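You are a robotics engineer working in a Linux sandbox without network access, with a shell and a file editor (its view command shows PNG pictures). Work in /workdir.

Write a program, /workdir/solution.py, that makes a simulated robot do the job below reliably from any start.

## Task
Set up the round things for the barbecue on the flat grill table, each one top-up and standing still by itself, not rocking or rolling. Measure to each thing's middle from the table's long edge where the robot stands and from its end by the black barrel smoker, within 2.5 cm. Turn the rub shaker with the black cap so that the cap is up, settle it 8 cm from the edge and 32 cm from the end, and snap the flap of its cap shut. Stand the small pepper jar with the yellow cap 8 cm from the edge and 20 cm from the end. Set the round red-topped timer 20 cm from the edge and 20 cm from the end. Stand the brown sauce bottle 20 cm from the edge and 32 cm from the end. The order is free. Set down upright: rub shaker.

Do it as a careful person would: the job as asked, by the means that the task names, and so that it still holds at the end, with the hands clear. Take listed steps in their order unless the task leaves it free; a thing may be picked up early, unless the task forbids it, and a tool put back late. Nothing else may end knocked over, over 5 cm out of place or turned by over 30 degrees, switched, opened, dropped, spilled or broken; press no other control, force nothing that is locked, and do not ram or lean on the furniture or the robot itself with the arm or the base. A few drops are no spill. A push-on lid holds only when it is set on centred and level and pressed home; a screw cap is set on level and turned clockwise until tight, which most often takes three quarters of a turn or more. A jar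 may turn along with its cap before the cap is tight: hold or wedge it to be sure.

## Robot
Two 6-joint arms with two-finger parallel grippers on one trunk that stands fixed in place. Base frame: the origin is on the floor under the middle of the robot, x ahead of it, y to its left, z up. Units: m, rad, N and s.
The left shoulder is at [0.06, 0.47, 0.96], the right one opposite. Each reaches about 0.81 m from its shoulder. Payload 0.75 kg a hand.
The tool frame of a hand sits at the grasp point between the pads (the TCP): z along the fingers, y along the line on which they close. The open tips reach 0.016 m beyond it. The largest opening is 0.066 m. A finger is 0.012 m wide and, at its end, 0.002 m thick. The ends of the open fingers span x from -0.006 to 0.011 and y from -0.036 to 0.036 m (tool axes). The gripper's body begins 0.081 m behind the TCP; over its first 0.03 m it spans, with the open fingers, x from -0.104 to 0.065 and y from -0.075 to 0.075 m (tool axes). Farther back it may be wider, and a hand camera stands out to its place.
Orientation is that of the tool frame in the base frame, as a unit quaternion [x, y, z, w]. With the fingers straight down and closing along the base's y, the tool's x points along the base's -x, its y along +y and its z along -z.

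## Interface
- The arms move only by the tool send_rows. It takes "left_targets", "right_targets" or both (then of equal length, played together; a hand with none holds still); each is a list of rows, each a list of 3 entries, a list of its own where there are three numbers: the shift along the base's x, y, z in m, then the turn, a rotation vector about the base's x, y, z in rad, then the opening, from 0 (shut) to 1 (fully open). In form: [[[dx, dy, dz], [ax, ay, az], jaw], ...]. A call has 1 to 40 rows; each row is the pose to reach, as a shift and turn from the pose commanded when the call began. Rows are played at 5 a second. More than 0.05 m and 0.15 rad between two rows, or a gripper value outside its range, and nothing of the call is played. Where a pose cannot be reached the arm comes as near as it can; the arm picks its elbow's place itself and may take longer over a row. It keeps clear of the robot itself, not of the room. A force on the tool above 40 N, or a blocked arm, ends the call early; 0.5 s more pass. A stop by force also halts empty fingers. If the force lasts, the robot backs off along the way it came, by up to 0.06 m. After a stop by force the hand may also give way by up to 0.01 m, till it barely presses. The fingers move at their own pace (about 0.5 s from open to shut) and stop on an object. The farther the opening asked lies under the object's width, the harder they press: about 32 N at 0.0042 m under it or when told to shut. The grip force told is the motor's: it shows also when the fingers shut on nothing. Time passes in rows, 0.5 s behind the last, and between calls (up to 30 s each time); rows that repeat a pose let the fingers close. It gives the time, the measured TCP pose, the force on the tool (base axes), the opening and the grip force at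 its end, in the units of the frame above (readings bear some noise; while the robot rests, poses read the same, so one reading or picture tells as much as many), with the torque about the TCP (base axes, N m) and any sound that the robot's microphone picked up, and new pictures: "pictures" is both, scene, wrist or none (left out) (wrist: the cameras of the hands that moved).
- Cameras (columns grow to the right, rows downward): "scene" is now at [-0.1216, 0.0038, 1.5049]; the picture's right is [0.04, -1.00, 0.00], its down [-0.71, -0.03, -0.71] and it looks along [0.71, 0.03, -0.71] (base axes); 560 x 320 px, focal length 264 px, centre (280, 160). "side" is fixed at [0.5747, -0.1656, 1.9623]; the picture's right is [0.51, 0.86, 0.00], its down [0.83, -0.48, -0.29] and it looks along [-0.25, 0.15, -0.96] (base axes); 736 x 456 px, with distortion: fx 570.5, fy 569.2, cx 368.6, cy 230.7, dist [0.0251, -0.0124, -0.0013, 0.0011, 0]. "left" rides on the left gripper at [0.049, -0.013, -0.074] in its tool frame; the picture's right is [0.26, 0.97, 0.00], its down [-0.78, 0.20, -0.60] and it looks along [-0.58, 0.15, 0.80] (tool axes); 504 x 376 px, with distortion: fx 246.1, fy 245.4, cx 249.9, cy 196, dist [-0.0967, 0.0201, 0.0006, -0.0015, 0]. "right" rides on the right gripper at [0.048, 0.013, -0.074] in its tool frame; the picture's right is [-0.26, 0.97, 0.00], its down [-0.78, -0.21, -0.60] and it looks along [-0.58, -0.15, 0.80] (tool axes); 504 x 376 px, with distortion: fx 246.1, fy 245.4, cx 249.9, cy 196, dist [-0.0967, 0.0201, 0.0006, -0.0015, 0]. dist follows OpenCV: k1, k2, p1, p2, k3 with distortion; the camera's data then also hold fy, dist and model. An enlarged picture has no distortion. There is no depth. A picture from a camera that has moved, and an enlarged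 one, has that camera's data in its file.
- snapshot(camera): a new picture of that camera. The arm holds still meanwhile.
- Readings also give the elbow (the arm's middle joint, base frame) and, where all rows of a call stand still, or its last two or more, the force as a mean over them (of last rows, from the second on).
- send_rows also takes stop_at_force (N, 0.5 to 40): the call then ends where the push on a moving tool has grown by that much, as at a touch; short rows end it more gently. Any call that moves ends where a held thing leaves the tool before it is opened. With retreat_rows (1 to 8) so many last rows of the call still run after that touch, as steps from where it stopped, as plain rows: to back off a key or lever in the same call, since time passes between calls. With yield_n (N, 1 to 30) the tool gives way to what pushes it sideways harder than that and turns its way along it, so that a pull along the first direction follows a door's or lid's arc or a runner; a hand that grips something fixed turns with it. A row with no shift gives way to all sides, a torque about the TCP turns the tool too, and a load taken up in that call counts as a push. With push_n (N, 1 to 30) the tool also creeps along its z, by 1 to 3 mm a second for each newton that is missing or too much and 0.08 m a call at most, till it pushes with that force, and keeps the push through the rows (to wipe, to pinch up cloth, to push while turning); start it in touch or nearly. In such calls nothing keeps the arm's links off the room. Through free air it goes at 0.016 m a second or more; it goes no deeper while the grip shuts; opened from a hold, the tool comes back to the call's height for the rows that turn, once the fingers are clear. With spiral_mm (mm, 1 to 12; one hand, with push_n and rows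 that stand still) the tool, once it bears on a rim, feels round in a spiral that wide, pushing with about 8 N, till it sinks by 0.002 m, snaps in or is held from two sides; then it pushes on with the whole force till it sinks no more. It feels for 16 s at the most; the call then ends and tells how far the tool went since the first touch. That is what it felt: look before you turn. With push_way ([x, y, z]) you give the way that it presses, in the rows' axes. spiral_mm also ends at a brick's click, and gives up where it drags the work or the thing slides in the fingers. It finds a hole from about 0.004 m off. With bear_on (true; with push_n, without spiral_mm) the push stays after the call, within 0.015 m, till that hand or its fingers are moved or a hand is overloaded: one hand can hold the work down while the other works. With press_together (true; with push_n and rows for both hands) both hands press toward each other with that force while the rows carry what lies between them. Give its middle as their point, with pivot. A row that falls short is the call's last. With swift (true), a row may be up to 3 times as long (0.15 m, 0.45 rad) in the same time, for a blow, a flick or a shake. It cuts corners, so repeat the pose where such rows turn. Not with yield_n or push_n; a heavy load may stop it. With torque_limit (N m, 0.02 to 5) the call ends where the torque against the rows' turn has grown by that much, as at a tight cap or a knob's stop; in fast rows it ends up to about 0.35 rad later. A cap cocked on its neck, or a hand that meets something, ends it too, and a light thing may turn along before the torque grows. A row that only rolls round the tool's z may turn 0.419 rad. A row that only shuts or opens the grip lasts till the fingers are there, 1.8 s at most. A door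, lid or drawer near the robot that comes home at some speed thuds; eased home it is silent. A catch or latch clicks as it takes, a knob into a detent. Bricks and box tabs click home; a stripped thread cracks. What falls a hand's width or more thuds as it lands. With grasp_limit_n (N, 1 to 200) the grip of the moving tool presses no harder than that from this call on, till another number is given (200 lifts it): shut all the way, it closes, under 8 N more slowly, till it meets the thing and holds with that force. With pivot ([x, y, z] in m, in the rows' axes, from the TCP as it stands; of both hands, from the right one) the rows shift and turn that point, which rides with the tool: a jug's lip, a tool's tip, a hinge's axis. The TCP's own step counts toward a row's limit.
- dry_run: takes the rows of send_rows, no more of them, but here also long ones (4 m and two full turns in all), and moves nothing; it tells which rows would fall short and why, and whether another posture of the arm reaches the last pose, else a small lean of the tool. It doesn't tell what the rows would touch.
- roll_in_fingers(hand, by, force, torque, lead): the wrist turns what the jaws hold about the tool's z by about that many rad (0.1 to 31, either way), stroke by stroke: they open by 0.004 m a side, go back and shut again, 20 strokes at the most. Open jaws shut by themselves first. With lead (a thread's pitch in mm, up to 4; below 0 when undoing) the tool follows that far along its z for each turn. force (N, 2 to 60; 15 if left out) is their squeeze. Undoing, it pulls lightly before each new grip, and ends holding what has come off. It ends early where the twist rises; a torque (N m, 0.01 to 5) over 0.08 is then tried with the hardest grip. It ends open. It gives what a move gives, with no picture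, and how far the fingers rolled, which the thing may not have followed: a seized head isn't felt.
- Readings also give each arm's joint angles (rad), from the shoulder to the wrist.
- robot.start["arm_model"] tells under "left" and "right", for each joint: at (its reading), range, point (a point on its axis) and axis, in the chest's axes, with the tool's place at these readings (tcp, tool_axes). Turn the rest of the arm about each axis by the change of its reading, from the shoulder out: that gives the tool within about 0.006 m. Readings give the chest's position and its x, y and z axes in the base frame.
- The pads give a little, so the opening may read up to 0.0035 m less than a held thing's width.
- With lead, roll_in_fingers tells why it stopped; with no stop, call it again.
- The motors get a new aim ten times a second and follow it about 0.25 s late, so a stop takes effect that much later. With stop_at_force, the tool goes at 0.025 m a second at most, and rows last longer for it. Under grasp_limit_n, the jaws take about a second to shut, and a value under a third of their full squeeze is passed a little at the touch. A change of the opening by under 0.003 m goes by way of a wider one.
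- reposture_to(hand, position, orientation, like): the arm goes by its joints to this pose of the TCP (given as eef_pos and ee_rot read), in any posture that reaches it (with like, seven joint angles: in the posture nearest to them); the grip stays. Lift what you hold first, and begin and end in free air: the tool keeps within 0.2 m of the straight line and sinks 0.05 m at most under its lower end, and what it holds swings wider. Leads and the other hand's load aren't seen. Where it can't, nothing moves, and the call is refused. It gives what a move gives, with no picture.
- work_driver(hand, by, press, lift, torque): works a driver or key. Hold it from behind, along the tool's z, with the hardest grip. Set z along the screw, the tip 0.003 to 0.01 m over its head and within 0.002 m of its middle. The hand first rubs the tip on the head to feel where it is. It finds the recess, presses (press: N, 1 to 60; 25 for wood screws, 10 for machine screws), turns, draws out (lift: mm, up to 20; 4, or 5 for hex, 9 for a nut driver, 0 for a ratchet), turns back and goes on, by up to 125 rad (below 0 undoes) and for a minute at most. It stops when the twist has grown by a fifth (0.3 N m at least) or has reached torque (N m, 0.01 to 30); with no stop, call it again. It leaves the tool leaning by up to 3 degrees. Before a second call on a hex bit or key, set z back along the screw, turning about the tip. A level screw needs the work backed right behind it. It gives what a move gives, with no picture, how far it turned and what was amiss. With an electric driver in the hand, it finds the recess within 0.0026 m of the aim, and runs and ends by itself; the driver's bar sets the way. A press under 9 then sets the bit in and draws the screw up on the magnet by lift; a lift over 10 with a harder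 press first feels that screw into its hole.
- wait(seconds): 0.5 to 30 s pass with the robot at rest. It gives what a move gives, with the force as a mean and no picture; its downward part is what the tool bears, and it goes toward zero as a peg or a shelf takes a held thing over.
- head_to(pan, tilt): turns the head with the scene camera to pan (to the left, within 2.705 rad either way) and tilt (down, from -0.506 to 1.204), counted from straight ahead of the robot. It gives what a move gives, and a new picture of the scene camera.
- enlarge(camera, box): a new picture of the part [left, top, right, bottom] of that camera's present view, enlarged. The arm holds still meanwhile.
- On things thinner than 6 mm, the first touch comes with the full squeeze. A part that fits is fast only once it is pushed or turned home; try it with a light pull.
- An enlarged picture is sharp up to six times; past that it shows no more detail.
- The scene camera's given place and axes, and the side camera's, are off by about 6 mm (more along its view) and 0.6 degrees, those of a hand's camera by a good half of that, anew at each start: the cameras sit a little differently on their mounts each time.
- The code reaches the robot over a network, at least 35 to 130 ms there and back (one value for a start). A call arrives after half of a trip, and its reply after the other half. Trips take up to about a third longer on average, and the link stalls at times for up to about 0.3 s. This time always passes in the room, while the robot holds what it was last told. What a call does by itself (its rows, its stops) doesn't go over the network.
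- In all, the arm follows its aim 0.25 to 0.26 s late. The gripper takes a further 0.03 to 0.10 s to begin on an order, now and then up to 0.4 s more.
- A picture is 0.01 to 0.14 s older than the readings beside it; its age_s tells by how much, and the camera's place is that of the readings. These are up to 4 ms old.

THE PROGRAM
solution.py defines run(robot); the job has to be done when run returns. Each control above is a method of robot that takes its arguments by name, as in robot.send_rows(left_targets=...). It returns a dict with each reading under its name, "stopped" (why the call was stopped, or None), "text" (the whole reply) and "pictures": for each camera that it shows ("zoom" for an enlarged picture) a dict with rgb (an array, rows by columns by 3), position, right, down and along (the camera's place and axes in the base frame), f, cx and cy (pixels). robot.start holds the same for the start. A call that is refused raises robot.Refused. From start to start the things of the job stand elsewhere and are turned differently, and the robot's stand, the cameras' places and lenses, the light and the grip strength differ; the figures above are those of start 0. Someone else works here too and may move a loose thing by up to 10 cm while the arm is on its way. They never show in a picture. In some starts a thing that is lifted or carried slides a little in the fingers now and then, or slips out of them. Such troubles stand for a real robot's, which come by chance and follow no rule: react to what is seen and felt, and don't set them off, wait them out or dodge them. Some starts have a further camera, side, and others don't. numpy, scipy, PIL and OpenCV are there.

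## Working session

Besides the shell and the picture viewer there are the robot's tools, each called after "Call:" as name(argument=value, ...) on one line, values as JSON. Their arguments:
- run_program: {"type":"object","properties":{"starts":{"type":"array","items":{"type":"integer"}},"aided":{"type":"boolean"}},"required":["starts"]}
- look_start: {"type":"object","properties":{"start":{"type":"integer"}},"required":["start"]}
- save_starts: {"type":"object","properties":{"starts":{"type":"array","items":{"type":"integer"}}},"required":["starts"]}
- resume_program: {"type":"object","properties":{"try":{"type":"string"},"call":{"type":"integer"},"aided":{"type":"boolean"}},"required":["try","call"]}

Start 0 reads:
t: 0.0
left_eef_pos: [0.3112, 0.2805, 1.1974]
left_ee_rot: [0.0, 1.0, 0.003, -0.003]
left_wrist_force: [-0.4, 0.2, -0.2]
left_torque: [0.0, 0.02, -0.01]
left_width: 0.0659
left_finger_force: 0.2
left_joint angles: [0.648, -0.035, 0.0, 1.138, 0.0, 2.049, 0.646]
left_elbow: [0.0989, 0.4411, 1.2619]
right_eef_pos: [0.3003, -0.4706, 1.1583]
right_ee_rot: [-0.001, 1.0, -0.001, -0.003]
right_wrist_force: [0.6, -1.2, -0.1]
right_torque: [-0.02, -0.03, -0.01]
right_width: 0.0659
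right_finger_force: 0.1
right_joint angles: [-0.002, -0.337, 0.0, 1.585, -0.002, 1.901, -0.003]
right_elbow: [0.017, -0.47, 1.2629]
chest position: [0.0001, -0.0, 0.96]
chest axes: [[1.0, 0.0, 0.0], [0.0, 1.0, 0.0], [0.0, 0.0, 1.0]]
head pan, tilt: [0.045, 0.785]
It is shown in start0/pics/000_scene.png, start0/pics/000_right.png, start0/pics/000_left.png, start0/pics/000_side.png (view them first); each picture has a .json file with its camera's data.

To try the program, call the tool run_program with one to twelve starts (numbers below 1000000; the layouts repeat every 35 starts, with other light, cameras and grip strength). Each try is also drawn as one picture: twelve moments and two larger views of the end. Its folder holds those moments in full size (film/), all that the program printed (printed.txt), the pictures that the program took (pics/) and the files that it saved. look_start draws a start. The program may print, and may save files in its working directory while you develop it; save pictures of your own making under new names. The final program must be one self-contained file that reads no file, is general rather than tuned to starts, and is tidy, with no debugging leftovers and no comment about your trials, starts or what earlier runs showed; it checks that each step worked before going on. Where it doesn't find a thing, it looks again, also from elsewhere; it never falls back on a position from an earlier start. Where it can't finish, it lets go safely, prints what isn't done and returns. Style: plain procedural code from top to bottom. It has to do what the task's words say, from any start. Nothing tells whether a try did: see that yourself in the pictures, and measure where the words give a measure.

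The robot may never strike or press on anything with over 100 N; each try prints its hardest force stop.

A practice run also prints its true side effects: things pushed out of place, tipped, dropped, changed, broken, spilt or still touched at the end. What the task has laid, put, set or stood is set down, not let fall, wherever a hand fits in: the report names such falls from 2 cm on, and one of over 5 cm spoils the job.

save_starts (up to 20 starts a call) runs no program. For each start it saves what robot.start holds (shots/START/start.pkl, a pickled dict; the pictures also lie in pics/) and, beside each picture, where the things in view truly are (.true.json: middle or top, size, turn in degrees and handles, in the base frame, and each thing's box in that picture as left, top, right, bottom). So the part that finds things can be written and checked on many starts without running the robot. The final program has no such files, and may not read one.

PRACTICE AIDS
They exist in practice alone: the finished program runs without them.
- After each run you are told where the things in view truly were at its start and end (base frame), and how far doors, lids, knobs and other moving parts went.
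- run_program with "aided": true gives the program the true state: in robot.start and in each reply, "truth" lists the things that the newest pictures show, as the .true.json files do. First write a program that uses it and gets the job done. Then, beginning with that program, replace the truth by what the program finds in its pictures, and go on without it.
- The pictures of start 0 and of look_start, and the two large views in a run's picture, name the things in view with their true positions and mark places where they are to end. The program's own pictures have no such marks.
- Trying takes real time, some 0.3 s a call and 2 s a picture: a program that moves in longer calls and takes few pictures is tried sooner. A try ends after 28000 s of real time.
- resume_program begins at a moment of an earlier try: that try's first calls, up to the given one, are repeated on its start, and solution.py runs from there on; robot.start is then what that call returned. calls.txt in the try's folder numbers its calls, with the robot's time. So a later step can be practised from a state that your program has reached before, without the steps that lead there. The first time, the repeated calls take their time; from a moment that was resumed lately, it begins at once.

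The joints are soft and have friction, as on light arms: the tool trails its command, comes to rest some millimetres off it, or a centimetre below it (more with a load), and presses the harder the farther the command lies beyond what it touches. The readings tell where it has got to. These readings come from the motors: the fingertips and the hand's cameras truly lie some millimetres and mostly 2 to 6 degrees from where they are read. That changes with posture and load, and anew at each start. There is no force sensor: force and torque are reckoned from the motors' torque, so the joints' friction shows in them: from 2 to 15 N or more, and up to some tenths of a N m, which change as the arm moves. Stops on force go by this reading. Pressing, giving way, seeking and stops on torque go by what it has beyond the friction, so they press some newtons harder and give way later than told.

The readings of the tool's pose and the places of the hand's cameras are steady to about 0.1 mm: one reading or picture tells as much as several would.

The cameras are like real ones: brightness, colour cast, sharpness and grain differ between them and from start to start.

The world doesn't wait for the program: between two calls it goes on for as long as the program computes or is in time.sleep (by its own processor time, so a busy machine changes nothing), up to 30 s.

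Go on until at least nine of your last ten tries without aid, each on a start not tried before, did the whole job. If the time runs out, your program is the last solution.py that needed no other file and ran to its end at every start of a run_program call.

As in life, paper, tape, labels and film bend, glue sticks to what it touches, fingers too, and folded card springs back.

```bash
cd /workdir; ls -laR . | head -50; cat start0/pics/*.json; nproc; free -g; python3 -V; pip list 2>/dev/null
```

```text
.:
total 16
drwxr-xr-x  4 agent agent 4096 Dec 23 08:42 .
drwxr-xr-x 22 root  root  4096 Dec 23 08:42 ..
drwxr-xr-x  2 agent agent 4096 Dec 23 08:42 pics
drwxr-xr-x  3 agent agent 4096 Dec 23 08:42 start0

./pics:
total 8
drwxr-xr-x 2 agent agent 4096 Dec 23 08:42 .
drwxr-xr-x 4 agent agent 4096 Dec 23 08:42 ..

./start0:
total 12
drwxr-xr-x 3 agent agent 4096 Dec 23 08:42 .
drwxr-xr-x 4 agent agent 4096 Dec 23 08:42 ..
drwxr-xr-x 2 agent agent 4096 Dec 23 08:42 pics

./start0/pics:
total 1340
drwxr-xr-x 2 agent agent   4096 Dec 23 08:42 .
drwxr-xr-x 3 agent agent   4096 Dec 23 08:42 ..
-rw-r--r-- 1 agent agent    275 Jan  1  1970 000_left.json
-rw-r--r-- 1 agent agent 254920 Jan  1  1970 000_left.png
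-rw-r--r-- 1 agent agent    279 Jan  1  1970 000_right.json
-rw-r--r-- 1 agent agent 274724 Jan  1  1970 000_right.png
-rw-r--r-- 1 agent agent    197 Jan  1  1970 000_scene.json
-rw-r--r-- 1 agent agent 275977 Jan  1  1970 000_scene.png
-rw-r--r-- 1 agent agent    277 Jan  1  1970 000_side.json
-rw-r--r-- 1 agent agent 529777 Jan  1  1970 000_side.png
{"position": [0.2625, 0.2674, 1.2714], "right": [-0.2554, 0.9669, 0.007], "down": [0.7809, 0.202, 0.5912], "along": [0.5701, 0.1565, -0.8065], "f": 246.1, "cx": 249.9, "cy": 196.0, "fy": 245.4, "dist": [-0.0967, 0.0201, 0.0006, -0.0015, 0], "model": "radial", "age_s": 0.042}{"position": [0.2527, -0.4572, 1.2321], "right": [0.2547, 0.967, -0.0037], "down": [0.7804, -0.2033, 0.5913], "along": [0.5711, -0.1535, -0.8064], "f": 246.1, "cx": 249.9, "cy": 196.0, "fy": 245.4, "dist": [-0.0967, 0.0201, 0.0006, -0.0015, 0], "model": "radial", "age_s": 0.044}{"position": [-0.1216, 0.0038, 1.5049], "right": [0.0446, -0.999, 0.0], "down": [-0.7065, -0.0316, -0.707], "along": [0.7063, 0.0316, -0.7072], "f": 264.0, "cx": 280.0, "cy": 160.0, "age_s": 0.051}{"position": [0.5747, -0.1656, 1.9623], "right": [0.5057, 0.8627, 0.0], "down": [0.8262, -0.4843, -0.2879], "along": [-0.2484, 0.1456, -0.9576], "f": 570.5, "cx": 368.6, "cy": 230.7, "fy": 569.2, "dist": [0.0251, -0.0124, -0.0013, 0.0011, 0], "model": "radial", "age_s": 0.055}2
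               total        used        free      shared  buff/cache   available
Mem:               3           0           3           0           0           3
Swap:              0           0           0
Python 3.13.15
```

View /workdir/start0/pics/000_scene.png

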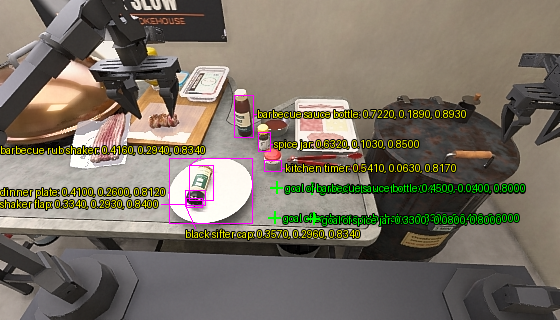

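View /workdir/start0/pics/000_right.png

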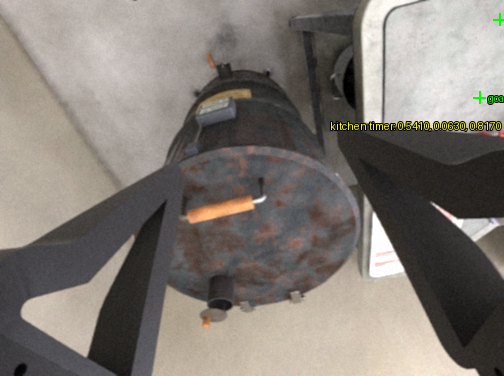

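View /workdir/start0/pics/000_left.png

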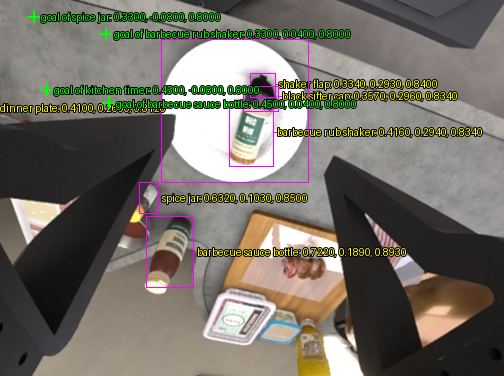

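View /workdir/start0/pics/000_side.png

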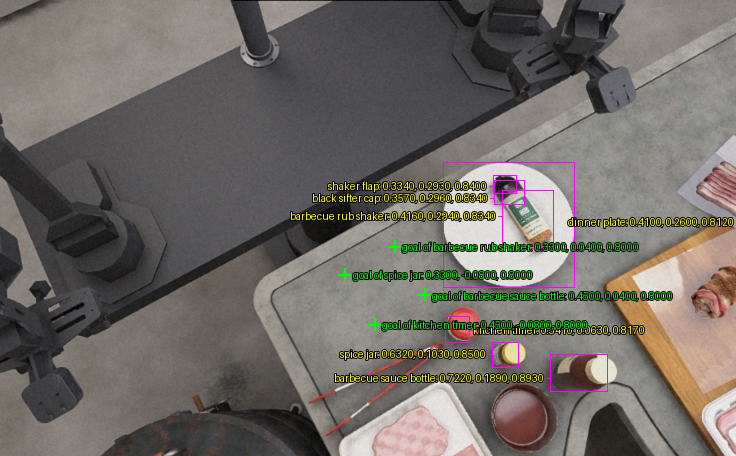

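Call:
save_starts(starts=[0,1,2,3,4,5,6,7,8,9,10,11,12,13,14,15,16,17,18,19])

```text
shots/0: start.pkl, pics/000_scene.true.json, pics/000_right.true.json, pics/000_left.true.json, pics/000_side.true.json
shots/1: start.pkl, pics/000_scene.true.json, pics/000_right.true.json, pics/000_left.true.json, pics/000_side.true.json
shots/2: start.pkl, pics/000_scene.true.json, pics/000_right.true.json, pics/000_left.true.json, pics/000_side.true.json
shots/3: start.pkl, pics/000_scene.true.json, pics/000_right.true.json, pics/000_left.true.json, pics/000_side.true.json
shots/4: start.pkl, pics/000_scene.true.json, pics/000_right.true.json, pics/000_left.true.json, pics/000_side.true.json
shots/5: start.pkl, pics/000_scene.true.json, pics/000_right.true.json, pics/000_left.true.json, pics/000_side.true.json
shots/6: start.pkl, pics/000_scene.true.json, pics/000_right.true.json, pics/000_left.true.json, pics/000_side.true.json
shots/7: start.pkl, pics/000_scene.true.json, pics/000_right.true.json, pics/000_left.true.json, pics/000_side.true.json
shots/8: start.pkl, pics/000_scene.true.json, pics/000_right.true.json, pics/000_left.true.json, pics/000_side.true.json
shots/9: start.pkl, pics/000_scene.true.json, pics/000_right.true.json, pics/000_left.true.json, pics/000_side.true.json
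shots/10: start.pkl, pics/000_scene.true.json, pics/000_right.true.json, pics/000_left.true.json, pics/000_side.true.json
shots/11: start.pkl, pics/000_scene.true.json, pics/000_right.true.json, pics/000_left.true.json, pics/000_side.true.json
shots/12: start.pkl, pics/000_scene.true.json, pics/000_right.true.json, pics/000_left.true.json, pics/000_side.true.json
shots/13: start.pkl, pics/000_scene.true.json, pics/000_right.true.json, pics/000_left.true.json, pics/000_side.true.json
shots/14: start.pkl, pics/000_scene.true.json, pics/000_right.true.json, pics/000_left.true.json, pics/000_side.true.json
shots/15: start.pkl, pics/000_scene.true.json, pics/000_right.true.json, pics/000_left.true.json, pics/000_side.true.json
shots/16: start.pkl, pics/000_scene.true.json, pics/000_right.true.json, pics/000_left.true.json, pics/000_side.true.json
shots/17: start.pkl, pics/000_scene.true.json, pics/000_right.true.json, pics/000_left.true.json, pics/000_side.true.json
shots/18: start.pkl, pics/000_scene.true.json, pics/000_right.true.json, pics/000_left.true.json, pics/000_side.true.json
shots/19: start.pkl, pics/000_scene.true.json, pics/000_right.true.json, pics/000_left.true.json, pics/000_side.true.json
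```

Call:
save_starts(starts=[20,21,22,23,24])

```text
shots/20: start.pkl, pics/000_scene.true.json, pics/000_right.true.json, pics/000_left.true.json, pics/000_side.true.json
shots/21: start.pkl, pics/000_scene.true.json, pics/000_right.true.json, pics/000_left.true.json, pics/000_side.true.json
shots/22: start.pkl, pics/000_scene.true.json, pics/000_right.true.json, pics/000_left.true.json, pics/000_side.true.json
shots/23: start.pkl, pics/000_scene.true.json, pics/000_right.true.json, pics/000_left.true.json, pics/000_side.true.json
shots/24: start.pkl, pics/000_scene.true.json, pics/000_right.true.json, pics/000_left.true.json, pics/000_side.true.json
```

```bash
cd /workdir; mkdir -p dev; cat > dev/summ.py <<'E'
import json,glob,pickle,os
for s in range(0,35):
    if not os.path.exists(f'shots/{s}'): continue
    th={}
    for f in glob.glob(f'shots/{s}/pics/*.true.json'):
        for t in json.load(open(f))['things']: th[t['name']]=t
    d=pickle.load(open(f'shots/{s}/start.pkl','rb'))
    print('==',s,list(d['pictures']),d['left_eef_pos'],d['right_eef_pos'],d['head pan, tilt'],d['chest position'])
    for n,t in sorted(th.items()):
        print('   ',n,{k:v for k,v in t.items() if k not in('name','box','moves','shut_open','foot_top_z','handles','pivot')})
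E
python3 dev/summ.py | tr -d "' " | head -130
```

```text
==0[scene,right,left,side][0.3112,0.2805,1.1974][0.3003,-0.4706,1.1583][0.045,0.785][0.0001,-0.0,0.96]
barbecuerubshaker{centre:[0.416,0.294,0.834],size:[0.054,0.054,0.131],yaw:-89.0,tilt:90}
barbecuesaucebottle{centre:[0.722,0.189,0.893],size:[0.062,0.059,0.186],yaw:-123.0,tilt:0}
blacksiftercap{centre:[0.357,0.296,0.834],size:[0.055,0.055,0.022],yaw:-89.0,tilt:90}
dinnerplate{centre:[0.41,0.26,0.812],size:[0.27,0.266,0.025],yaw:-90.0,tilt:0}
grilltablefront{top:[0.38,0.585,0.8],size:[1.6,0.25],yaw:-90.0}
kitchentimer{centre:[0.541,0.063,0.817],size:[0.062,0.062,0.034],yaw:-160.0,tilt:0}
shakerflap{centre:[0.334,0.293,0.84],axis:[-0.02,-0.87,-0.5],now:62.0}
spicejar{centre:[0.632,0.103,0.85],size:[0.043,0.043,0.1],yaw:-109.0,tilt:0}
==1[scene,right,left,side][0.3005,0.4698,1.1582][0.3005,-0.4703,1.1579][-0.288,0.822][0.0002,0.0,0.96]
barbecuerubshaker{centre:[0.416,0.194,0.834],size:[0.054,0.054,0.131],yaw:-89.0,tilt:90}
barbecuesaucebottle{centre:[0.655,0.099,0.893],size:[0.062,0.059,0.186],yaw:-120.0,tilt:0}
blacksiftercap{centre:[0.357,0.196,0.834],size:[0.055,0.055,0.022],yaw:-89.0,tilt:90}
grilltablefront{top:[0.38,0.485,0.8],size:[1.6,0.25],yaw:-90.0}
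kitchentimer{centre:[0.559,-0.043,0.817],size:[0.062,0.062,0.034],yaw:-37.0,tilt:0}
shakerflap{centre:[0.334,0.193,0.84],axis:[-0.02,-0.87,-0.5],now:62.0}
spicejar{centre:[0.64,-0.08,0.85],size:[0.043,0.043,0.1],yaw:-90.0,tilt:0}
==2[scene,right,left,side][0.3003,0.4696,1.1934][0.2504,-0.1451,1.1975][-0.084,0.906][0.0001,-0.0001,0.96]
barbecuerubshaker{centre:[0.366,0.144,0.834],size:[0.054,0.054,0.131],yaw:-89.0,tilt:90}
barbecuesaucebottle{centre:[0.587,0.068,0.893],size:[0.062,0.059,0.186],yaw:-151.0,tilt:0}
dial{centre:[0.495,-0.093,0.848],axis:[0.0,0.0,-1.0],now:0.0}
grilltablefront{top:[0.33,0.435,0.8],size:[1.6,0.25],yaw:-90.0}
kitchentimer{centre:[0.495,-0.093,0.817],size:[0.062,0.062,0.034],yaw:-131.0,tilt:0}
lid{centre:[0.583,-0.108,0.894],size:[0.039,0.039,0.018],yaw:6.0,tilt:0}
saucefliplid{centre:[0.587,0.068,0.991],axis:[0.87,0.49,0.0],now:-0.0}
shakerflap{centre:[0.284,0.143,0.84],axis:[-0.02,-0.87,-0.5],now:62.0}
spicejar{centre:[0.583,-0.108,0.85],size:[0.043,0.043,0.1],yaw:6.0,tilt:0}
==3[scene,right,left,side][0.3058,0.286,1.198][0.3002,-0.4701,1.1584][0.031,0.895][0.0,-0.0002,0.9601]
barbecuerubshaker{centre:[0.366,0.294,0.834],size:[0.054,0.054,0.131],yaw:-89.0,tilt:90}
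barbecuesaucebottle{centre:[0.551,0.127,0.893],size:[0.062,0.059,0.186],yaw:-13.0,tilt:0}
blacksiftercap{centre:[0.307,0.296,0.834],size:[0.055,0.055,0.022],yaw:-89.0,tilt:90}
dial{centre:[0.46,0.061,0.848],axis:[0.0,0.0,-1.0],now:0.0}
dinnerplate{centre:[0.36,0.26,0.812],size:[0.27,0.266,0.025],yaw:-90.0,tilt:0}
grilltablefront{top:[0.33,0.585,0.8],size:[1.6,0.25],yaw:-90.0}
kitchentimer{centre:[0.46,0.061,0.817],size:[0.062,0.062,0.034],yaw:-11.0,tilt:0}
saucefliplid{centre:[0.551,0.126,0.991],axis:[-0.97,0.23,0.0],now:-0.0}
shakerflap{centre:[0.284,0.293,0.84],axis:[-0.02,-0.87,-0.5],now:62.0}
smokerlid{centre:[0.599,-0.561,0.872],axis:[0.0,1.0,0.0],now:-0.0}
spicejar{centre:[0.563,0.036,0.85],size:[0.043,0.043,0.1],yaw:-85.0,tilt:0}
==4[scene,right,left,side][0.3002,0.4705,1.1918][0.2538,-0.1402,1.1973][0.061,0.738][0.0,-0.0001,0.9601]
barbecuerubshaker{centre:[0.366,0.144,0.834],size:[0.054,0.054,0.131],yaw:-89.0,tilt:90}
barbecuesaucebottle{centre:[0.646,0.066,0.893],size:[0.062,0.059,0.186],yaw:8.0,tilt:0}
grilltablefront{top:[0.33,0.435,0.8],size:[1.6,0.25],yaw:-90.0}
kitchentimer{centre:[0.55,0.011,0.817],size:[0.062,0.062,0.034],yaw:31.0,tilt:0}
lid{centre:[0.478,-0.098,0.894],size:[0.039,0.039,0.018],yaw:-5.0,tilt:0}
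shakerflap{centre:[0.284,0.143,0.84],axis:[-0.02,-0.87,-0.5],now:62.0}
spicejar{centre:[0.478,-0.098,0.85],size:[0.043,0.043,0.1],yaw:-5.0,tilt:0}
==5[scene,right,left,side][0.3004,0.4698,1.1582][0.3009,-0.4706,1.1586][0.082,0.752][0.0001,0.0001,0.9599]
barbecuerubshaker{centre:[0.366,0.144,0.834],size:[0.054,0.054,0.131],yaw:-89.0,tilt:90}
barbecuesaucebottle{centre:[0.618,0.054,0.893],size:[0.062,0.059,0.186],yaw:103.0,tilt:0}
grilltablefront{top:[0.33,0.435,0.8],size:[1.6,0.25],yaw:-90.0}
kitchentimer{centre:[0.57,-0.049,0.817],size:[0.062,0.062,0.034],yaw:-13.0,tilt:0}
shakerflap{centre:[0.284,0.143,0.84],axis:[-0.02,-0.87,-0.5],now:62.0}
spicejar{centre:[0.483,-0.078,0.85],size:[0.043,0.043,0.1],yaw:139.0,tilt:0}
==6[scene,right,left,side][0.2604,0.1281,1.1967][0.2566,-0.136,1.1967][-0.195,0.785][0.0001,0.0001,0.9602]
barbecuerubshaker{centre:[0.366,0.144,0.834],size:[0.054,0.054,0.131],yaw:-89.0,tilt:90}
barbecuesaucebottle{centre:[0.662,0.071,0.893],size:[0.062,0.059,0.186],yaw:108.0,tilt:0}
blacksiftercap{centre:[0.307,0.145,0.834],size:[0.055,0.055,0.022],yaw:-89.0,tilt:90}
dinnerplate{centre:[0.36,0.11,0.812],size:[0.27,0.266,0.025],yaw:-90.0,tilt:0}
grilltablefront{top:[0.33,0.435,0.8],size:[1.6,0.25],yaw:-90.0}
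kitchentimer{centre:[0.546,0.022,0.817],size:[0.062,0.062,0.034],yaw:-178.0,tilt:0}
lid{centre:[0.504,-0.076,0.894],size:[0.039,0.039,0.018],yaw:-157.0,tilt:0}
shakerflap{centre:[0.284,0.143,0.84],axis:[-0.02,-0.87,-0.5],now:62.0}
spicejar{centre:[0.504,-0.076,0.85],size:[0.043,0.043,0.1],yaw:-157.0,tilt:0}
==7[scene,right,left,side][0.301,0.4699,1.1942][0.251,-0.1455,1.1966][0.147,0.935][0.0,0.0001,0.9601]
barbecuerubshaker{centre:[0.366,0.144,0.834],size:[0.054,0.054,0.131],yaw:-89.0,tilt:90}
barbecuesaucebottle{centre:[0.58,0.047,0.893],size:[0.062,0.059,0.186],yaw:174.0,tilt:0}
dial{centre:[0.464,-0.078,0.848],axis:[0.0,0.0,-1.0],now:0.0}
grilltablefront{top:[0.33,0.435,0.8],size:[1.6,0.25],yaw:-90.0}
kitchentimer{centre:[0.464,-0.078,0.817],size:[0.062,0.062,0.034],yaw:-110.0,tilt:0}
lid{centre:[0.58,-0.126,0.894],size:[0.039,0.039,0.018],yaw:-83.0,tilt:0}
saucefliplid{centre:[0.58,0.047,0.991],axis:[0.99,-0.11,0.0],now:-0.0}
shakerflap{centre:[0.284,0.143,0.84],axis:[-0.02,-0.87,-0.5],now:62.0}
spicejar{centre:[0.58,-0.126,0.85],size:[0.043,0.043,0.1],yaw:-83.0,tilt:0}
==8[scene,right,left,side][0.2669,0.2331,1.1974][0.3008,-0.47,1.1582][-0.054,0.894][0.0001,0.0,0.9599]
barbecuerubshaker{centre:[0.416,0.294,0.834],size:[0.054,0.054,0.131],yaw:-89.0,tilt:90}
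barbecuesaucebottle{centre:[0.743,0.218,0.893],size:[0.062,0.059,0.186],yaw:75.0,tilt:0}
blacksiftercap{centre:[0.357,0.296,0.834],size:[0.055,0.055,0.022],yaw:-89.0,tilt:90}
dinnerplate{centre:[0.41,0.26,0.812],size:[0.27,0.266,0.025],yaw:-90.0,tilt:0}
grilltablefront{top:[0.38,0.585,0.8],size:[1.6,0.25],yaw:-90.0}
kitchentimer{centre:[0.616,0.158,0.817],size:[0.062,0.062,0.034],yaw:149.0,tilt:0}
lid{centre:[0.547,0.072,0.894],size:[0.039,0.039,0.018],yaw:124.0,tilt:0}
shakerflap{centre:[0.334,0.293,0.84],axis:[-0.02,-0.87,-0.5],now:62.0}
spicejar{centre:[0.547,0.072,0.85],size:[0.043,0.043,0.1],yaw:124.0,tilt:0}
==9[scene,right,left,side][0.3006,0.4697,1.1941][0.2551,-0.1384,1.1968][0.04,0.915][0.0002,-0.0001,0.9601]
barbecuerubshaker{centre:[0.366,0.144,0.834],size:[0.054,0.054,0.131],yaw:-89.0,tilt:90}
barbecuesaucebottle{centre:[0.668,0.075,0.893],size:[0.062,0.059,0.186],yaw:-90.0,tilt:0}
grilltablefront{top:[0.33,0.435,0.8],size:[1.6,0.25],yaw:-90.0}
kitchentimer{centre:[0.571,-0.046,0.817],size:[0.062,0.062,0.034],yaw:-72.0,tilt:0}
shakerflap{centre:[0.284,0.143,0.84],axis:[-0.02,-0.87,-0.5],now:62.0}
spicejar{centre:[0.59,-0.13,0.85],size:[0.043,0.043,0.1],yaw:-90.0,tilt:0}
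==10[scene,right,left,side][0.3004,0.4703,1.1578][0.3003,-0.4696,1.1582][-0.258,0.813][0.0001,-0.0001,0.9599]
barbecuerubshaker{centre:[0.366,0.144,0.834],size:[0.054,0.054,0.131],yaw:-89.0,tilt:90}
barbecuesaucebottle{centre:[0.551,0.068,0.893],size:[0.062,0.059,0.186],yaw:-168.0,tilt:0}
grilltablefront{top:[0.33,0.435,0.8],size:[1.6,0.25],yaw:-90.0}
kitchentimer{centre:[0.461,-0.083,0.817],size:[0.062,0.062,0.034],yaw:145.0,tilt:0}
shakerflap{centre:[0.284,0.143,0.84],axis:[-0.02,-0.87,-0.5],now:62.0}
spicejar{centre:[0.582,-0.121,0.85],size:[0.043,0.043,0.1],yaw:93.0,tilt:0}
==11[scene,right,left,side][0.2811,0.3441,1.1977][0.3005,-0.4705,1.1583][0.009,0.768][0.0002,0.0,0.9599]
barbecuerubshaker{centre:[0.366,0.344,0.834],size:[0.054,0.054,0.131],yaw:-89.0,tilt:90}
barbecuesaucebottle{centre:[0.732,0.274,0.893],size:[0.062,0.059,0.186],yaw:13.0,tilt:0}
blacksiftercap{centre:[0.307,0.346,0.834],size:[0.055,0.055,0.022],yaw:-89.0,tilt:90}
dinnerplate{centre:[0.36,0.31,0.812],size:[0.27,0.266,0.025],yaw:-90.0,tilt:0}
grilltablefront{top:[0.33,0.635,0.8],size:[1.6,0.25],yaw:-90.0}
kitchentimer{centre:[0.561,0.185,0.817],size:[0.062,0.062,0.034],yaw:147.0,tilt:0}
shakerflap{centre:[0.284,0.343,0.84],axis:[-0.02,-0.87,-0.5],now:62.0}
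smokerlid{centre:[0.599,-0.511,0.872],axis:[0.0,1.0,0.0],now:-0.0}
spicejar{centre:[0.542,0.097,0.85],size:[0.043,0.043,0.1],yaw:14.0,tilt:0}
==12[scene,right,left,side][0.2774,0.2216,1.1978][0.3002,-0.4704,1.1584][0.3,0.862][-0.0002,0.0001,0.9601]
barbecuerubshaker{centre:[0.416,0.294,0.834],size:[0.054,0.054,0.131],yaw:-89.0,tilt:90}
barbecuesaucebottle{centre:[0.734,0.22,0.893],size:[0.062,0.059,0.186],yaw:-27.0,tilt:0}
blacksiftercap{centre:[0.357,0.296,0.834],size:[0.055,0.055,0.022],yaw:-89.0,tilt:90}
dinnerplate{centre:[0.41,0.26,0.812],size:[0.27,0.266,0.025],yaw:-90.0,tilt:0}
grilltablefront{top:[0.38,0.585,0.8],size:[1.6,0.25],yaw:-90.0}
kitchentimer{centre:[0.515,0.054,0.817],size:[0.062,0.062,0.034],yaw:179.0,tilt:0}
shakerflap{centre:[0.334,0.293,0.84],axis:[-0.02,-0.87,-0.5],now:62.0}
spicejar{centre:[0.628,0.123,0.85],size:[0.043,0.043,0.1],yaw:-157.0,tilt:0}
==13[scene,right,left,side][0.3012,0.4703,1.1963][0.3037,-0.183,1.1971][-0.01,0.915][-0.0001,-0.0,0.96]
barbecuerubshaker{centre:[0.366,0.144,0.834],size:[0.054,0.054,0.131],yaw:-89.0,tilt:90}
barbecuesaucebottle{centre:[0.654,0.08,0.893],size:[0.062,0.059,0.186],yaw:-138.0,tilt:0}
dial{centre:[0.472,-0.091,0.848],axis:[0.0,0.0,-1.0],now:0.0}
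grilltablefront{top:[0.33,0.435,0.8],size:[1.6,0.25],yaw:-90.0}
kitchentimer{centre:[0.472,-0.091,0.817],size:[0.062,0.062,0.034],yaw:78.0,tilt:0}
lid{centre:[0.586,-0.054,0.894],size:[0.039,0.039,0.018],yaw:-139.0,tilt:0}
shakerflap{centre:[0.284,0.143,0.84],axis:[-0.02,-0.87,-0.5],now:62.0}
spicejar{centre:[0.586,-0.054,0.85],size:[0.043,0.043,0.1],yaw:-139.0,tilt:0}
==14[scene,right,left,side][0.2755,0.2233,1.1975][0.3007,-0.4699,1.1584][0.187,0.955][0.0002,0.0,0.9601]
barbecuerubshaker{centre:[0.416,0.344,0.834],size:[0.054,0.054,0.131],yaw:-89.0,tilt:90}
barbecuesaucebottle{centre:[0.634,0.279,0.893],size:[0.062,0.059,0.186],yaw:-150.0,tilt:0}
blacksiftercap{centre:[0.357,0.346,0.834],size:[0.055,0.055,0.022],yaw:-89.0,tilt:90}
```

```bash
cd /workdir; cat > dev/summ2.py <<'E'
import json,glob,pickle,os
import numpy as np
from PIL import Image
for s in range(0,35):
    if not os.path.exists(f'shots/{s}'): continue
    th={}
    for f in glob.glob(f'shots/{s}/pics/*.true.json'):
        for t in json.load(open(f))['things']: th[t['name']]=t
    d=pickle.load(open(f'shots/{s}/start.pkl','rb'))
    tb=th['grill table front']['top']
    c=np.array([tb[0]-.125,tb[1]-.8])
    f=lambda n: (np.round(np.array(th[n]['centre'][:2])-c,3).tolist(),th[n]['tilt']) if n in th else None
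    print(s,'side' in d['pictures'],c.round(3),th['grill table front']['yaw'],f('barbecue rub shaker'),f('spice jar'),f('kitchen timer'),f('barbecue sauce bottle'),th['shaker flap']['now'],th['shaker flap']['axis'])
ims=[Image.open(f'shots/{s}/pics/000_scene.png') for s in range(1,13)]
M=Image.new('RGB',(560*3,320*4))
for i,m in enumerate(ims): M.paste(m,(i%3*560,i//3*320))
M.save('dev/m.png')
E
python3 dev/summ2.py
```

```text
0 True [ 0.255 -0.215] -90.0 ([0.161, 0.509], 90) ([0.377, 0.318], 0) ([0.286, 0.278], 0) ([0.467, 0.404], 0) 62.0 [-0.02, -0.87, -0.5]
1 True [ 0.255 -0.315] -90.0 ([0.161, 0.509], 90) ([0.385, 0.235], 0) ([0.304, 0.272], 0) ([0.4, 0.414], 0) 62.0 [-0.02, -0.87, -0.5]
2 True [ 0.205 -0.365] -90.0 ([0.161, 0.509], 90) ([0.378, 0.257], 0) ([0.29, 0.272], 0) ([0.382, 0.433], 0) 62.0 [-0.02, -0.87, -0.5]
3 True [ 0.205 -0.215] -90.0 ([0.161, 0.509], 90) ([0.358, 0.251], 0) ([0.255, 0.276], 0) ([0.346, 0.342], 0) 62.0 [-0.02, -0.87, -0.5]
4 True [ 0.205 -0.365] -90.0 ([0.161, 0.509], 90) ([0.273, 0.267], 0) ([0.345, 0.376], 0) ([0.441, 0.431], 0) 62.0 [-0.02, -0.87, -0.5]
5 True [ 0.205 -0.365] -90.0 ([0.161, 0.509], 90) ([0.278, 0.287], 0) ([0.365, 0.316], 0) ([0.413, 0.419], 0) 62.0 [-0.02, -0.87, -0.5]
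6 True [ 0.205 -0.365] -90.0 ([0.161, 0.509], 90) ([0.299, 0.289], 0) ([0.341, 0.387], 0) ([0.457, 0.436], 0) 62.0 [-0.02, -0.87, -0.5]
7 True [ 0.205 -0.365] -90.0 ([0.161, 0.509], 90) ([0.375, 0.239], 0) ([0.259, 0.287], 0) ([0.375, 0.412], 0) 62.0 [-0.02, -0.87, -0.5]
8 True [ 0.255 -0.215] -90.0 ([0.161, 0.509], 90) ([0.292, 0.287], 0) ([0.361, 0.373], 0) ([0.488, 0.433], 0) 62.0 [-0.02, -0.87, -0.5]
9 True [ 0.205 -0.365] -90.0 ([0.161, 0.509], 90) ([0.385, 0.235], 0) ([0.366, 0.319], 0) ([0.463, 0.44], 0) 62.0 [-0.02, -0.87, -0.5]
10 True [ 0.205 -0.365] -90.0 ([0.161, 0.509], 90) ([0.377, 0.244], 0) ([0.256, 0.282], 0) ([0.346, 0.433], 0) 62.0 [-0.02, -0.87, -0.5]
11 True [ 0.205 -0.165] -90.0 ([0.161, 0.509], 90) ([0.337, 0.262], 0) ([0.356, 0.35], 0) ([0.527, 0.439], 0) 62.0 [-0.02, -0.87, -0.5]
12 True [ 0.255 -0.215] -90.0 ([0.161, 0.509], 90) ([0.373, 0.338], 0) ([0.26, 0.269], 0) ([0.479, 0.435], 0) 62.0 [-0.02, -0.87, -0.5]
13 True [ 0.205 -0.365] -90.0 ([0.161, 0.509], 90) ([0.381, 0.311], 0) ([0.267, 0.274], 0) ([0.449, 0.445], 0) 62.0 [-0.02, -0.87, -0.5]
14 True [ 0.255 -0.165] -90.0 ([0.161, 0.509], 90) ([0.385, 0.258], 0) ([0.252, 0.269], 0) ([0.379, 0.444], 0) 62.0 [-0.02, -0.87, -0.5]
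15 True [ 0.205 -0.365] -90.0 ([0.161, 0.509], 90) ([0.378, 0.302], 0) ([0.262, 0.284], 0) ([0.41, 0.412], 0) 62.0 [-0.02, -0.87, -0.5]
16 True [ 0.205 -0.565] -90.0 ([0.161, 0.509], 90) ([0.382, 0.281], 0) ([0.372, 0.39], 0) ([0.485, 0.405], 0) 62.0 [-0.02, -0.87, -0.5]
17 True [ 0.205 -0.365] -90.0 ([0.161, 0.509], 90) ([0.272, 0.279], 0) ([0.341, 0.377], 0) ([0.502, 0.435], 0) 62.0 [-0.02, -0.87, -0.5]
18 True [ 0.255 -0.315] -90.0 ([0.161, 0.509], 90) ([0.383, 0.257], 0) ([0.298, 0.276], 0) ([0.428, 0.416], 0) 62.0 [-0.02, -0.87, -0.5]
19 True [ 0.255 -0.215] -90.0 ([0.161, 0.509], 90) ([0.273, 0.282], 0) ([0.368, 0.336], 0) ([0.353, 0.431], 0) 62.0 [-0.02, -0.87, -0.5]
20 True [ 0.205 -0.465] -90.0 ([0.161, 0.509], 90) ([0.385, 0.235], 0) ([0.343, 0.327], 0) ([0.445, 0.399], 0) 62.0 [-0.02, -0.87, -0.5]
21 True [ 0.205 -0.365] -90.0 ([0.161, 0.509], 90) ([0.264, 0.286], 0) ([0.37, 0.329], 0) ([0.448, 0.421], 0) 62.0 [-0.02, -0.87, -0.5]
22 True [ 0.255 -0.215] -90.0 ([0.161, 0.509], 90) ([0.261, 0.272], 0) ([0.358, 0.404], 0) ([0.501, 0.409], 0) 62.0 [-0.02, -0.87, -0.5]
23 True [ 0.205 -0.365] -90.0 ([0.161, 0.509], 90) ([0.267, 0.258], 0) ([0.351, 0.33], 0) ([0.44, 0.439], 0) 62.0 [-0.02, -0.87, -0.5]
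24 True [ 0.205 -0.365] -90.0 ([0.161, 0.509], 90) ([0.341, 0.28], 0) ([0.272, 0.274], 0) ([0.368, 0.373], 0) 62.0 [-0.02, -0.87, -0.5]
```

View /workdir/dev/m.png

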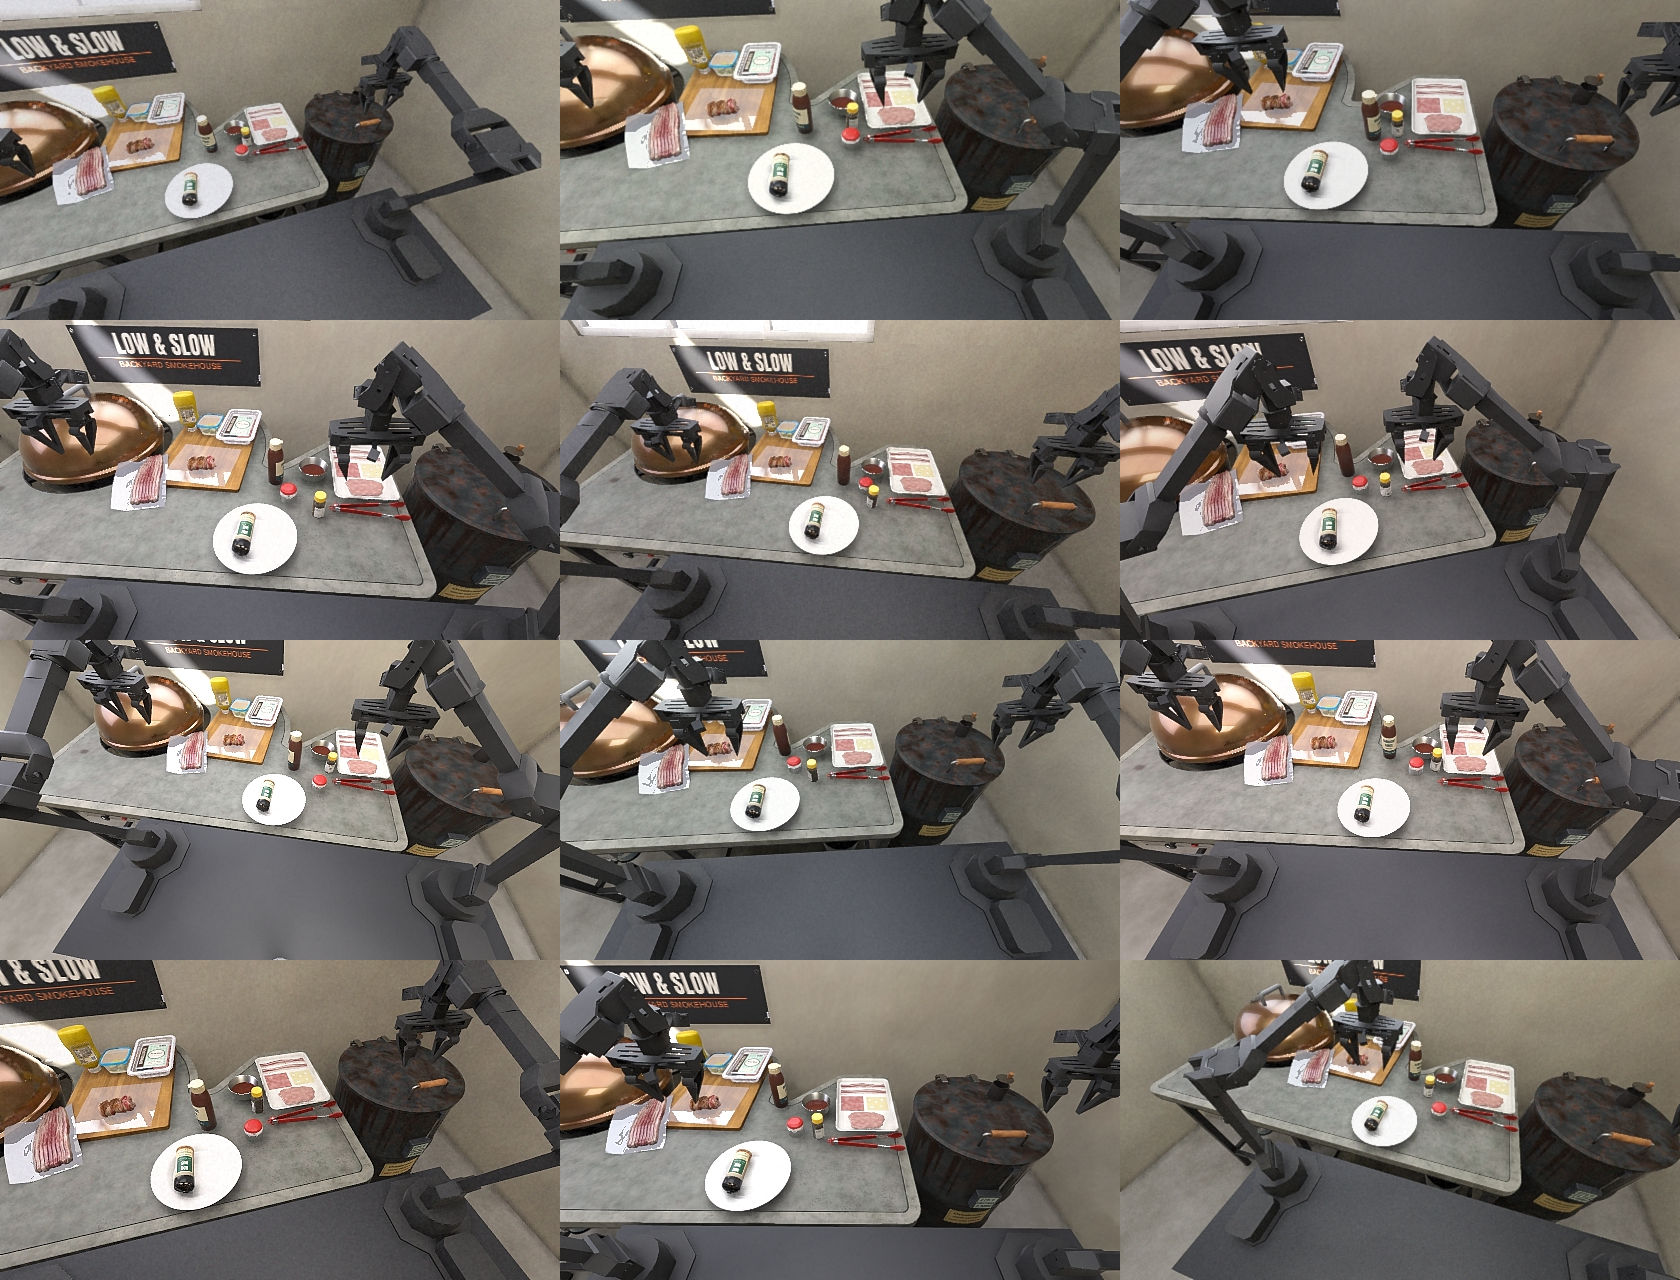

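```bash
cd /workdir; cat > solution.py <<'E'
import numpy as np, pickle
from scipy.spatial.transform import Rotation as Rot
def proj(p,X):
    d=np.array(X)-np.array(p['position']); z=d@np.array(p['along'])
    return p['cx']+p['f']*(d@np.array(p['right']))/z, p['cy']+p['f']*(d@np.array(p['down']))/z
def run(robot):
    th={t['name']:t for t in robot.start['truth']} if isinstance(robot.start['truth'],list) else robot.start['truth']
    print(th)
    r=robot.head_to(pan=0.1,tilt=0.9)
    print(r['text']); print({k:v for k,v in r.items() if k not in('pictures','text')})
    p=r['pictures']['scene']; print({k:v for k,v in p.items() if k!='rgb'})
    for n in ['barbecue rub shaker','spice jar','kitchen timer','barbecue sauce bottle']:
        u,v=proj(p,th[n]['centre'])
        z=robot.enlarge(camera='scene',box=[int(u-46),int(v-30),int(u+46),int(v+30)])
        q=z['pictures']['zoom']; print(q['rgb'].shape,{k:v for k,v in q.items() if k!='rgb'}, z['text'])
    z=robot.enlarge(camera='scene',box=[160,80,440,240])
    q=z['pictures']['zoom']; print(q['rgb'].shape,{k:v for k,v in q.items() if k!='rgb'}, z['text'])
    z=robot.enlarge(camera='scene',box=[200,60,400,260])
    q=z['pictures']['zoom']; print(q['rgb'].shape,{k:v for k,v in q.items() if k!='rgb'}, z['text'])
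    p0=np.array(robot.start['left_eef_pos'])
    def go(d,rv=(0,0,0)):
        d=np.array(d); rv=np.array(rv,float); n=int(max(np.linalg.norm(d)/.03,np.linalg.norm(rv)/.1))+1
        rows=[[list(d*(i+1)/n),list(rv*(i+1)/n),1.0] for i in range(n)]
        print(robot.dry_run(left_targets=rows)['text'])
        r=robot.send_rows(left_targets=rows+rows[-1:],pictures='both')
        print(r['text']); return r
    t=np.array(th['barbecue rub shaker']['centre'])+[-0.06,0,0.12]
    go(t-p0,(0,-0.5,0)); p0=t
    z=robot.enlarge(camera='left',box=[126,94,378,282])
    q=z['pictures']['zoom']; print(q['rgb'].shape,{k:v for k,v in q.items() if k!='rgb'}, z['text'])
    t=np.array(th['kitchen timer']['centre'])+[-0.02,0,0.15]
    go(t-p0,(0,0.5,0)); p0=t
    z=robot.enlarge(camera='left',box=[126,94,378,282])
E
```

```text
(no output)
```

Call:
run_program(starts=[0], aided=true)

```text
start 0: the program ran to its end; ended at 7 s after 13 calls; force stops 0; side effects: none; picture: runs/003_start0/film.png
truly, at the start (base frame, m): barbecue rub shaker middle [0.416, 0.294, 0.834], turned -89.0 degrees; grill table front top [0.38, 0.585, 0.8], turned -90.0 degrees; shaker flap middle [0.334, 0.293, 0.84], turned to 62.0 degrees (shut 0.0, open 130.0); spice jar middle [0.632, 0.103, 0.85], turned -109.0 degrees; kitchen timer middle [0.541, 0.063, 0.817], turned -160.0 degrees; barbecue sauce bottle middle [0.722, 0.189, 0.893], turned -123.0 degrees; black sifter cap middle [0.357, 0.296, 0.834], turned -89.0 degrees; dinner plate middle [0.41, 0.26, 0.812], turned -90.0 degrees
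truly, at the end (base frame, m): barbecue rub shaker middle [0.416, 0.294, 0.834], turned -89.0 degrees; grill table front top [0.38, 0.585, 0.8], turned -90.0 degrees; shaker flap middle [0.334, 0.293, 0.84], turned to 62.0 degrees (shut 0.0, open 130.0); spice jar middle [0.632, 0.103, 0.85], turned -109.0 degrees; kitchen timer middle [0.541, 0.063, 0.817], turned -160.0 degrees; barbecue sauce bottle middle [0.722, 0.189, 0.893], turned -123.0 degrees; dial middle [0.541, 0.063, 0.848], turned to 0.0 degrees (shut 0.0, open 355.0); lid middle [0.632, 0.103, 0.894], turned -109.0 degrees; sauce flip lid middle [0.722, 0.189, 0.991], turned to -0.0 degrees (shut 0.0, open 150.0); dinner plate middle [0.41, 0.26, 0.812], turned -90.0 degrees; tongs middle [0.568, -0.136, 0.815], turned -90.0 degrees; steel sauce bowl middle [0.74, 0.065, 0.826], turned -90.0 degrees; black sifter cap middle [0.357, 0.296, 0.834], turned -89.0 degrees; pounded pork cutlet middle [0.676, -0.136, 0.807]; ham slice middle [0.787, -0.087, 0.803], its own corners [[0.737, -0.037, 0.803], [0.737, -0.137, 0.803], [0.837, -0.137, 0.803], [0.837, -0.037, 0.803]], 100% lying open; white prep tray middle [0.785, -0.14, 0.808], turned -90.0 degrees
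truly, parts that move: shaker flap turns from 0 (shut) to 130 (open) degrees: 62 at the start, 62 to 62 on the way, 62 at the end; dial turns from 0 (shut) to 355 (open) degrees: 0 at the start, 0 to 0 on the way, 0 at the end; sauce flip lid turns from 0 (shut) to 150 (open) degrees: -0 at the start, -0 to -0 on the way, -0 at the end
 array([ 0.0977, -0.9952,  0.    ]), 'down': array([-0.7809, -0.0767, -0.6199]), 'along': array([ 0.6169,  0.0605, -0.7847]), 'f': 422.4, 'cx': 248.0, 'cy': 160.0, 'age_s': 0.053} 1.60 times; it has an f, cx and cy of its own
every row is in reach
t: 4.1
left_eef_pos: [0.3537, 0.2969, 0.9577]
left_ee_rot: [0.0, 0.969, -0.002, 0.247]
left_wrist_force: [1.3, -0.6, 7.0]
left_torque: [0.19, 0.31, 0.2]
left_width: 0.0659
left_finger_force: 0.1
left_joint angles: [0.716, -0.216, 0.0, 2.246, -0.459, 0.775, 0.991]
left_elbow: [0.055, 0.4742, 1.2659]
right_eef_pos: [0.3002, -0.4706, 1.1583]
right_ee_rot: [-0.001, 1.0, -0.001, -0.003]
right_wrist_force: [0.2, 1.1, -0.8]
right_torque: [-0.01, -0.27, -0.01]
right_width: 0.0659
right_finger_force: 0.0
right_joint angles: [-0.002, -0.337, 0.0, 1.585, -0.002, 1.901, -0.003]
right_elbow: [0.017, -0.47, 1.2629]
left joints allow a turn about the tool's z of: [4.014, -1.92]
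chest position: [0.0001, -0.0, 0.96]
chest axes: [[1.0, 0.0, 0.0], [0.0, 1.0, 0.0], [0.0, 0.0, 1.0]]
head pan, tilt: [0.098, 0.902]
(376, 504, 3) {'position': array([0.275 , 0.2847, 0.9993]), 'right': array([-0.224 ,  0.9663, -0.1267]), 'down': array([0.3966, 0.2091, 0.8939]), 'along': array([ 0.8903,  0.1499, -0.4301]), 'f': 470.7, 'cx': 246.7, 'cy': 204.8, 'age_s': 0.047} 1.91 times; it has an f, cx and cy of its own
left hand would fall short: row 9, 10 (row 9: the arm is stretched; short by 0.007 m and 0.017 rad; no clear posture reaches the last pose from here; it does with the tool turned by [-0.367, -0.367, 0.0] rad about the base axes)
t: 6.7
left_eef_pos: [0.4968, 0.0921, 0.9574]
left_ee_rot: [0.0, 1.0, 0.007, 0.024]
left_wrist_force: [-12.1, 9.4, -2.4]
left_torque: [-0.05, -0.22, 0.02]
left_width: 0.0659
left_finger_force: 0.1
left_joint angles: [0.728, 0.998, 0.0, 0.288, -0.044, 1.829, 0.716]
left_elbow: [0.272, 0.2811, 1.0731]
left hand out of reach, approached as far as the arm can: row 9 (row 9: the arm is stretched; short by 0.007 m and 0.017 rad)
right_eef_pos: [0.3001, -0.4706, 1.1583]
right_ee_rot: [-0.001, 1.0, -0.001, -0.003]
right_wrist_force: [0.2, -0.2, -1.4]
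right_torque: [0.0, -0.2, 0.0]
right_width: 0.0659
right_finger_force: 0.1
right_joint angles: [-0.002, -0.337, 0.0, 1.585, -0.002, 1.901, -0.003]
right_elbow: [0.017, -0.47, 1.2629]
left joints allow a turn about the tool's z of: [3.665, -2.269]
chest position: [0.0001, -0.0, 0.96]
chest axes: [[1.0, 0.0, 0.0], [0.0, 1.0, 0.0], [0.0, 0.0, 1.0]]
head pan, tilt: [0.098, 0.902]
```

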